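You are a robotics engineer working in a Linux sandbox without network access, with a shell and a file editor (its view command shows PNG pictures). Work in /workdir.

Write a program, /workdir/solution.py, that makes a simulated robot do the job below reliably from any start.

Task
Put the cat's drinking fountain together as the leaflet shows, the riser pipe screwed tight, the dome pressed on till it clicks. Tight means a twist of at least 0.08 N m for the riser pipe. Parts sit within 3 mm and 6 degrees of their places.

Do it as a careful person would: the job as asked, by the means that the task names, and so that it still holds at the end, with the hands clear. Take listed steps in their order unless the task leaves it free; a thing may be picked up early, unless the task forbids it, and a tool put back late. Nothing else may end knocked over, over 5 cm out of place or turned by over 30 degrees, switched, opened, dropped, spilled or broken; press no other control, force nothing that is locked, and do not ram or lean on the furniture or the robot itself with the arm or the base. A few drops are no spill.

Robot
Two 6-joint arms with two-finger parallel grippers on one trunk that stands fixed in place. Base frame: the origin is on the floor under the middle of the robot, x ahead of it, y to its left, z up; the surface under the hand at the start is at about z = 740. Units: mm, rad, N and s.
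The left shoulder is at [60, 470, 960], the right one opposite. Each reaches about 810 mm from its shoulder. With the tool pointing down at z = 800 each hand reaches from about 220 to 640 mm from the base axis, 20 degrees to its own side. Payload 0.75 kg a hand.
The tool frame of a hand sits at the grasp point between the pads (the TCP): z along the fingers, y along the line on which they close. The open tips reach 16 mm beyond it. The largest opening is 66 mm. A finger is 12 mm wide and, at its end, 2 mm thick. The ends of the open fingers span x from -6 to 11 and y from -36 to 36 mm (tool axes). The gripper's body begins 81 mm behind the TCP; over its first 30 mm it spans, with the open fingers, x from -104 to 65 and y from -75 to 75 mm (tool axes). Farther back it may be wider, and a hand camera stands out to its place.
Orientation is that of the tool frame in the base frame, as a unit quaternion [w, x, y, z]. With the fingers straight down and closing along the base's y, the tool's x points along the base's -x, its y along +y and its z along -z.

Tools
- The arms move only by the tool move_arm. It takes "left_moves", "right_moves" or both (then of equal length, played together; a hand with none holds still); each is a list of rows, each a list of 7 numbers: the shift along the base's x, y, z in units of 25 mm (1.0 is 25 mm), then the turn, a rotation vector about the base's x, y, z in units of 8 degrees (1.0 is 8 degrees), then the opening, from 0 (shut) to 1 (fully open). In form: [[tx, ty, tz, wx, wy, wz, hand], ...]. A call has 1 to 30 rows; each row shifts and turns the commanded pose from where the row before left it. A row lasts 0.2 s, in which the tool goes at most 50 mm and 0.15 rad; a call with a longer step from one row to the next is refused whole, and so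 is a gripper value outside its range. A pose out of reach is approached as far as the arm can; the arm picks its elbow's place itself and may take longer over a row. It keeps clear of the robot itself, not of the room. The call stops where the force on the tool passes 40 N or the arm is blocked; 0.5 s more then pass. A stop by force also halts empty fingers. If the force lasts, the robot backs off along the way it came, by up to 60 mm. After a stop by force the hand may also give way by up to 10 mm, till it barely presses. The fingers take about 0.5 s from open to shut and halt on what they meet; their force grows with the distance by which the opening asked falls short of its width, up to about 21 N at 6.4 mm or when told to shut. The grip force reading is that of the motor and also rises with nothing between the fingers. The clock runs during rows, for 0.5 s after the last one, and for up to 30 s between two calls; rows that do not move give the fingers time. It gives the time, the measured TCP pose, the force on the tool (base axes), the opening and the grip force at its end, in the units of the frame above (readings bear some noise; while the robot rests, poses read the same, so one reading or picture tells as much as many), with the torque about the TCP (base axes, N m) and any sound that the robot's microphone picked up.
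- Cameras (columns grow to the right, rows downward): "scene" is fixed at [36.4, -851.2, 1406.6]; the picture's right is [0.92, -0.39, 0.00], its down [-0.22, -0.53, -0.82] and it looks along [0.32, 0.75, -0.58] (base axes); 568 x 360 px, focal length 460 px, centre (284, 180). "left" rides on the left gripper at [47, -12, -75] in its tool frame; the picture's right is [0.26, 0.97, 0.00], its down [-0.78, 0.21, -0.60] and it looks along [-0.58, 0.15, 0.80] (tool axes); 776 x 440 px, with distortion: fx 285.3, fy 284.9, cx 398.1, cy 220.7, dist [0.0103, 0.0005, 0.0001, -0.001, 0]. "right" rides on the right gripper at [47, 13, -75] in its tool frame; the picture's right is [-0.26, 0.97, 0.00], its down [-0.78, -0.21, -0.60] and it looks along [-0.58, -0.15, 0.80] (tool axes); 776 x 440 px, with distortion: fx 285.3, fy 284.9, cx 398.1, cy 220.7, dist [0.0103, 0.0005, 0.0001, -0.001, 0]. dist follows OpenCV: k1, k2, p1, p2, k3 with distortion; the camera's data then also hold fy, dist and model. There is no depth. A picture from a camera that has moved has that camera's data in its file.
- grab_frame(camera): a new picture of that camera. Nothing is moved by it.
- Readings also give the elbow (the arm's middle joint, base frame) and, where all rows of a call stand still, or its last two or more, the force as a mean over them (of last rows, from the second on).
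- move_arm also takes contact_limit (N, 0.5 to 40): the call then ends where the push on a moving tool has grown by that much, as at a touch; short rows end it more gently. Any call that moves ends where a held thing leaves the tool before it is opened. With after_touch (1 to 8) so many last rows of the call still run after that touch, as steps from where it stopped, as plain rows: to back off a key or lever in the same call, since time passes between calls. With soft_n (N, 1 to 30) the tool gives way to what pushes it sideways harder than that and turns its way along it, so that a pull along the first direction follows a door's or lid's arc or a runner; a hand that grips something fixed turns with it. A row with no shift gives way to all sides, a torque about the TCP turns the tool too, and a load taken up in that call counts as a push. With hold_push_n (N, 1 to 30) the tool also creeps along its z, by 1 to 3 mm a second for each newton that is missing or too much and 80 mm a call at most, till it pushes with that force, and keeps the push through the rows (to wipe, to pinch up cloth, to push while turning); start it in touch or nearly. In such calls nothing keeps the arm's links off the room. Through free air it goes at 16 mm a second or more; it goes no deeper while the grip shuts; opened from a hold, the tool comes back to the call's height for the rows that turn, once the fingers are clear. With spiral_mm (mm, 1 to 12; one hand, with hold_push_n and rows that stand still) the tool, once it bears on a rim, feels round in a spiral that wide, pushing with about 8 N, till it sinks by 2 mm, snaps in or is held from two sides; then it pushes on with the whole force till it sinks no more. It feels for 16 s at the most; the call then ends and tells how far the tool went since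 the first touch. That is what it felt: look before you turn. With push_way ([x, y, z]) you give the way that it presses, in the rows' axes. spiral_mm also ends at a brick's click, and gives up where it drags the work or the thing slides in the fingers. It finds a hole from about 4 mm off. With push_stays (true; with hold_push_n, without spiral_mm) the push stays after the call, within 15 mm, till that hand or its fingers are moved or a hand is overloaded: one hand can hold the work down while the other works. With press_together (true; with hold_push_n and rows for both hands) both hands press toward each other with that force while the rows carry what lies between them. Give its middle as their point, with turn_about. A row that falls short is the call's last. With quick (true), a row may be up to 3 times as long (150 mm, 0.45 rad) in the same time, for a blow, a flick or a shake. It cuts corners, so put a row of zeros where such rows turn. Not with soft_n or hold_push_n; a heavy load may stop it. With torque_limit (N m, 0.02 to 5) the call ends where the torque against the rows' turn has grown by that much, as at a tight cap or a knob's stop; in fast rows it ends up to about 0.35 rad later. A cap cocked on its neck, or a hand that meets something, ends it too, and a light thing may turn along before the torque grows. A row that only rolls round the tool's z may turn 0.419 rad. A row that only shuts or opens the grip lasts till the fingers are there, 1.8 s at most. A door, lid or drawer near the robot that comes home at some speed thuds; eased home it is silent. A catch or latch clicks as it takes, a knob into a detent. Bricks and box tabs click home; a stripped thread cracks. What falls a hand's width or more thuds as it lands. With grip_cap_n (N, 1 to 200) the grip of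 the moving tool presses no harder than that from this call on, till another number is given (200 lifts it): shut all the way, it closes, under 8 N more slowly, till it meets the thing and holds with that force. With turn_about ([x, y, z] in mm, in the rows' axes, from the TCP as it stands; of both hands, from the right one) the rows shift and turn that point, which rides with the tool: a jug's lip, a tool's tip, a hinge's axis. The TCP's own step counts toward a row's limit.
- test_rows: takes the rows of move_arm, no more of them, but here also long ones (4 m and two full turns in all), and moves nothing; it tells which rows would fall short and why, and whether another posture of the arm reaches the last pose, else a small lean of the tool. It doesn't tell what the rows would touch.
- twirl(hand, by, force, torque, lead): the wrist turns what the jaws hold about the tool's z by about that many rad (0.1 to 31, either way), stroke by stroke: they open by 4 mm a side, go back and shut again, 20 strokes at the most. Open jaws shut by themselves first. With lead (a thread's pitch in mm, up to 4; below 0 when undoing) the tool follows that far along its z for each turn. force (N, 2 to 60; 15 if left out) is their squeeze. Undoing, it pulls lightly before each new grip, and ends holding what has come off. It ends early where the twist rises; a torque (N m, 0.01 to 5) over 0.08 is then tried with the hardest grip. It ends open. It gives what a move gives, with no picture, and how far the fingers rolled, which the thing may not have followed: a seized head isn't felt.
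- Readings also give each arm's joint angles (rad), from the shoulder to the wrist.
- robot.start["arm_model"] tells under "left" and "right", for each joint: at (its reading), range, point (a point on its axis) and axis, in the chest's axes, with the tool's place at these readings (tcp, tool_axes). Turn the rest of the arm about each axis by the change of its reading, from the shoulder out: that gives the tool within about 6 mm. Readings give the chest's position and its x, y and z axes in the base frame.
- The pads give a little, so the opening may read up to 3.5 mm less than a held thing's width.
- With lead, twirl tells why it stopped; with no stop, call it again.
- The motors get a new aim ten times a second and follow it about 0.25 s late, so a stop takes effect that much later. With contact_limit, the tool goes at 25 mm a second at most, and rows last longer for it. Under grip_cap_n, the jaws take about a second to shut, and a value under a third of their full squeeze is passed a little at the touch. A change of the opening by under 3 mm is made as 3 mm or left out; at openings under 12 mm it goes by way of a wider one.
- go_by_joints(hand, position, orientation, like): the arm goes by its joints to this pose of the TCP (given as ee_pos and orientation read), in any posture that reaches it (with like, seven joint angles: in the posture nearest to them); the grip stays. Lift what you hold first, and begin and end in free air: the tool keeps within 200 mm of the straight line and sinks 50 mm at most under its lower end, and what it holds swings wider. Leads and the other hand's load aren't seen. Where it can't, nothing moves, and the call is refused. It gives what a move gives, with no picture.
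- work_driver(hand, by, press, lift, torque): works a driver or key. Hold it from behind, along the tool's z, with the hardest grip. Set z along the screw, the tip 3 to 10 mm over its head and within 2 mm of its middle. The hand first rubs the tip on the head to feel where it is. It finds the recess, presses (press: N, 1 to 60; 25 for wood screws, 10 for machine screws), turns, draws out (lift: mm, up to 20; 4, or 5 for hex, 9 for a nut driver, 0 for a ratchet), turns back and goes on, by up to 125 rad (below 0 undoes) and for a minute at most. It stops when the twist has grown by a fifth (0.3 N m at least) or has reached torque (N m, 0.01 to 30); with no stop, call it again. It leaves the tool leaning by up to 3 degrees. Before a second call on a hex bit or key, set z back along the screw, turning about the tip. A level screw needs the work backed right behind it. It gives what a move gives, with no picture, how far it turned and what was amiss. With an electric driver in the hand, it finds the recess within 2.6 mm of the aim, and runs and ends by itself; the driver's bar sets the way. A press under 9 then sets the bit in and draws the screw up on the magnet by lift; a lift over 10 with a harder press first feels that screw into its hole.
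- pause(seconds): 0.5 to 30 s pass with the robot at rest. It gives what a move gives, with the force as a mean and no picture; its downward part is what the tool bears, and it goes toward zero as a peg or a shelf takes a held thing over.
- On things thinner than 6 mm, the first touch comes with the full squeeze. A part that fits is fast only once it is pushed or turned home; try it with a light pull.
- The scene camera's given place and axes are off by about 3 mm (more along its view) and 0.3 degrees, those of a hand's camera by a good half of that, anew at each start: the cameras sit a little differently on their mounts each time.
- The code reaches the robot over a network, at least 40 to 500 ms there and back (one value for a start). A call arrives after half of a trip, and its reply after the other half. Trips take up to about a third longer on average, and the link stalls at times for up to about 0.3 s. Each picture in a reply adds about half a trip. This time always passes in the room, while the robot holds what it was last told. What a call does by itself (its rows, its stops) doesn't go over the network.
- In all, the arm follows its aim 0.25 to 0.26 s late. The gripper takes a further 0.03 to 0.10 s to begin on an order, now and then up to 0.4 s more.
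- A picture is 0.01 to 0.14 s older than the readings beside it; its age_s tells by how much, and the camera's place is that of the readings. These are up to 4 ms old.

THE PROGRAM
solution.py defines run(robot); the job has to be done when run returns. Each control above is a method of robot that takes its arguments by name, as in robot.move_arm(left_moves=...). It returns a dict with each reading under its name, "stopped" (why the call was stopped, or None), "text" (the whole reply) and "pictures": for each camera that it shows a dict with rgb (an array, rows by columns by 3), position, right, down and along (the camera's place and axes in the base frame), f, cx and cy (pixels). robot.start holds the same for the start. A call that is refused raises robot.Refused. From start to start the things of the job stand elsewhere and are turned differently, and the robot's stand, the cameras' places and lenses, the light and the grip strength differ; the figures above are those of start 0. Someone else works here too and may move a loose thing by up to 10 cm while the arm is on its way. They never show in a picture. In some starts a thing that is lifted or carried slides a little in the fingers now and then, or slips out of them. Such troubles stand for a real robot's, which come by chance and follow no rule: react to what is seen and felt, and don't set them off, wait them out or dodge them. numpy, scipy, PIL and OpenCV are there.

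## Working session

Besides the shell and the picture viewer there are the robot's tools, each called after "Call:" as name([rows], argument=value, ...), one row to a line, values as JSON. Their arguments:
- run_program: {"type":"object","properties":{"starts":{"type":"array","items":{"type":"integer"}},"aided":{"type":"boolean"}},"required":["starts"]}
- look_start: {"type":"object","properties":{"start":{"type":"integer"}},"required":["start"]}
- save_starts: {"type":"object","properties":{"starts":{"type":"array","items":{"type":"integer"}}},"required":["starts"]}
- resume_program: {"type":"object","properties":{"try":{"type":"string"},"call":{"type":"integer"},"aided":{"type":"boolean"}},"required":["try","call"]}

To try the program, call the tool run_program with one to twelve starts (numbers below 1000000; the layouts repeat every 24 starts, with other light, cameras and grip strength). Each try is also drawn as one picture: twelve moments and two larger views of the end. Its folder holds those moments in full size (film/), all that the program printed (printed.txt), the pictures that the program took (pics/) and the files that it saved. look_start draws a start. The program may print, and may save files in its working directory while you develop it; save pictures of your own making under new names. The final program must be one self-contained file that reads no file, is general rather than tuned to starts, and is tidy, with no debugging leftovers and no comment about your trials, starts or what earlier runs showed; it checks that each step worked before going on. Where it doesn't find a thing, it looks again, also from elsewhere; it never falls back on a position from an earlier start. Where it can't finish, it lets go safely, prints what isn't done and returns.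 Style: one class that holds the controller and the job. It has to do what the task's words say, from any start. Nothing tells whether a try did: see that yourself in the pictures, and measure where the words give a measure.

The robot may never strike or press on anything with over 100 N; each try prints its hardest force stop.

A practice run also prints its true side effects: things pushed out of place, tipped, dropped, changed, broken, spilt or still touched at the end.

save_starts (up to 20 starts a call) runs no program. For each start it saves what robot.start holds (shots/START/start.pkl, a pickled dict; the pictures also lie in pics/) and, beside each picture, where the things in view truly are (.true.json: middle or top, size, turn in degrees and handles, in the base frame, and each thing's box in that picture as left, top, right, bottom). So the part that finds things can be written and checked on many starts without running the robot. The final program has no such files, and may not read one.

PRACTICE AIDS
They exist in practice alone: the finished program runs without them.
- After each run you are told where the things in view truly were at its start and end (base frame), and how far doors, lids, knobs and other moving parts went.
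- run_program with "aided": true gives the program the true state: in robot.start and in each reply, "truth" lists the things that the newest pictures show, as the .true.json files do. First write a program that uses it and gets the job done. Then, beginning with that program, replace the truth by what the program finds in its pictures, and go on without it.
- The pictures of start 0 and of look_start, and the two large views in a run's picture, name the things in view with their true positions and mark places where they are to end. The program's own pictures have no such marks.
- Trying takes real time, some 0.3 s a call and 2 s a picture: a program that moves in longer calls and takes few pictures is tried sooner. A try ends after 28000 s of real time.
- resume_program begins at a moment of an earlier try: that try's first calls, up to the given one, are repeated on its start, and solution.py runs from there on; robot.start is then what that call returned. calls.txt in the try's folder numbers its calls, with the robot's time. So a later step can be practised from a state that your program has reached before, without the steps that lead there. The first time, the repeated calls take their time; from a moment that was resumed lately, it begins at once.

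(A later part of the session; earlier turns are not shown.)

View /workdir/pics/chk060.png

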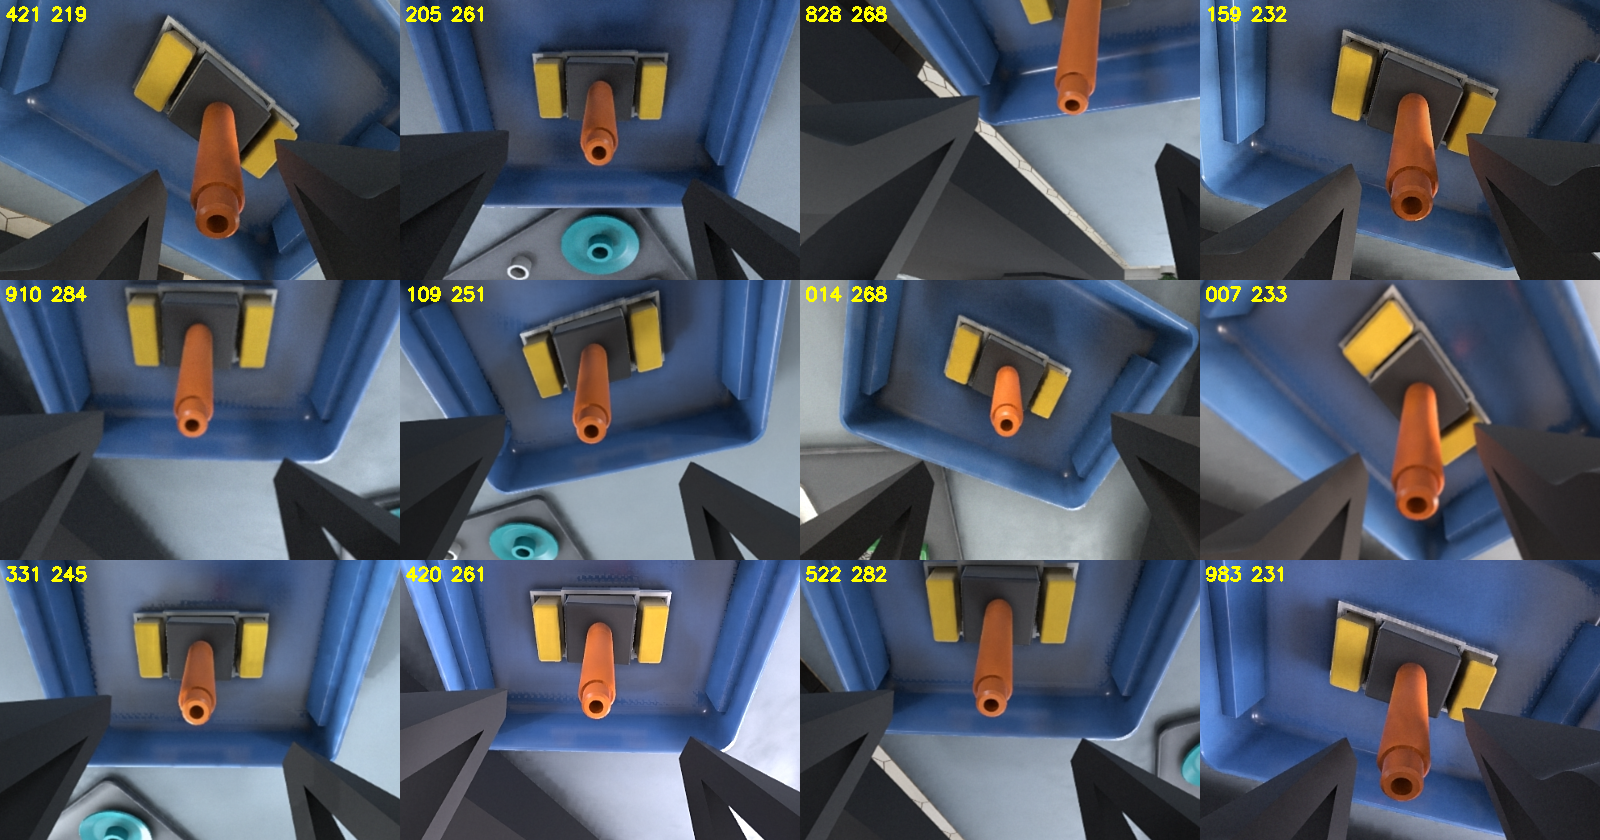

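View /workdir/pics/last060.png

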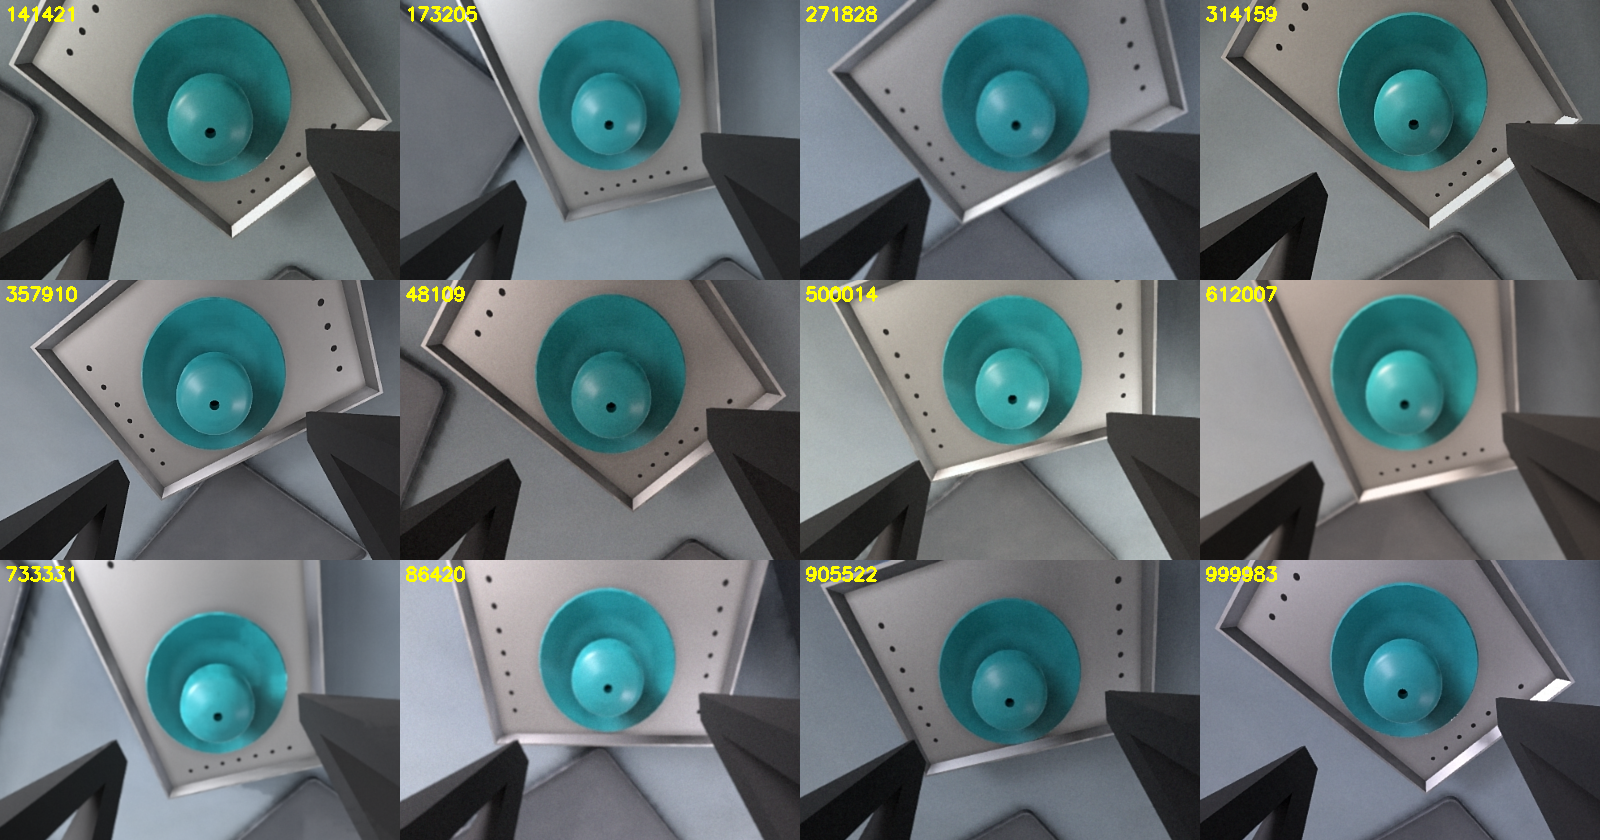

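```bash
cd /workdir; python - <<'E'
import glob,cv2,numpy as np
key=lambda f:int(f.split('/')[-1].split('_')[0])
rows=[]
for d in ('058_start148','058_start156','060_start271828'):
    c=[]
    for f in sorted(glob.glob(f'runs/{d}/pics/*.png'),key=key):
        if 'scene' in f or not 150<key(f)<300: continue
        im=cv2.imread(f); h=cv2.cvtColor(im,cv2.COLOR_BGR2HSV); H,S,V=[h[...,k].astype(int) for k in range(3)]
        y=(H>15)&(H<35)&(S>100)&(V>40); o=((H>3)&(H<15)&(S>140)&(V>60)).sum(); b=((H>100)&(H<125)&(S>80)&(V>30)).sum()
        if y.sum()>1000 and o>800 and b>15000 and not y[:4].any(): c.append((f,im))
    ims=[]
    for f,im in c[-3:]:
        im=im[0:300,130:650].copy(); cv2.putText(im,d.split('start')[1]+' '+str(key(f)),(5,20),0,.6,(0,255,255),2); ims.append(im)
    rows.append(np.hstack(ims))
cv2.imwrite('pics/x060.png',np.vstack(rows))
E
```

```text
(no output)
```

View /workdir/pics/x060.png

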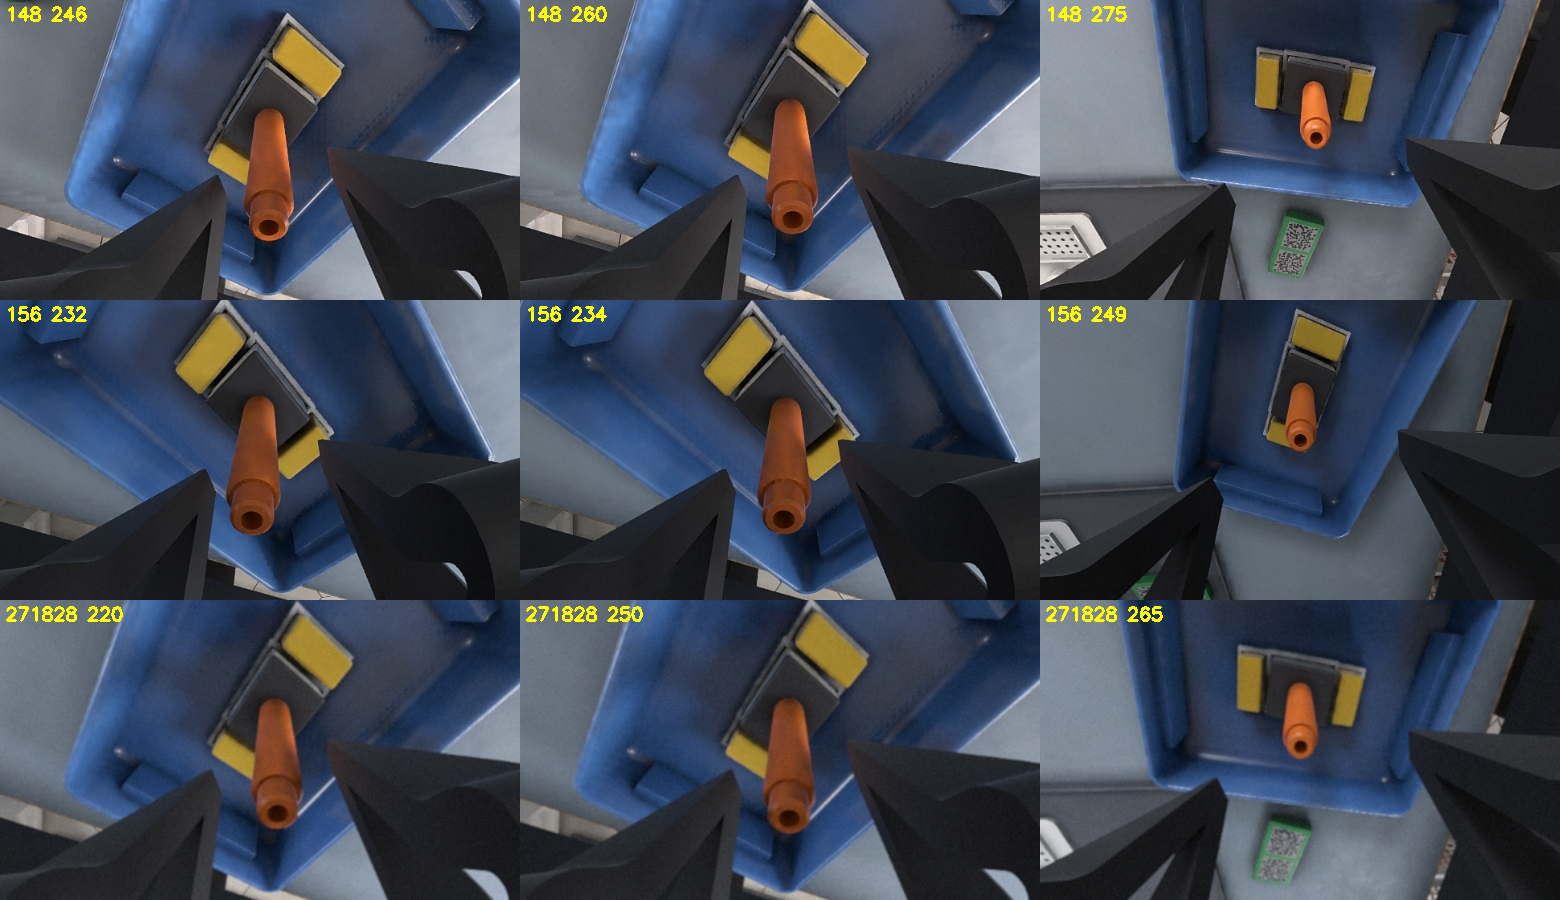

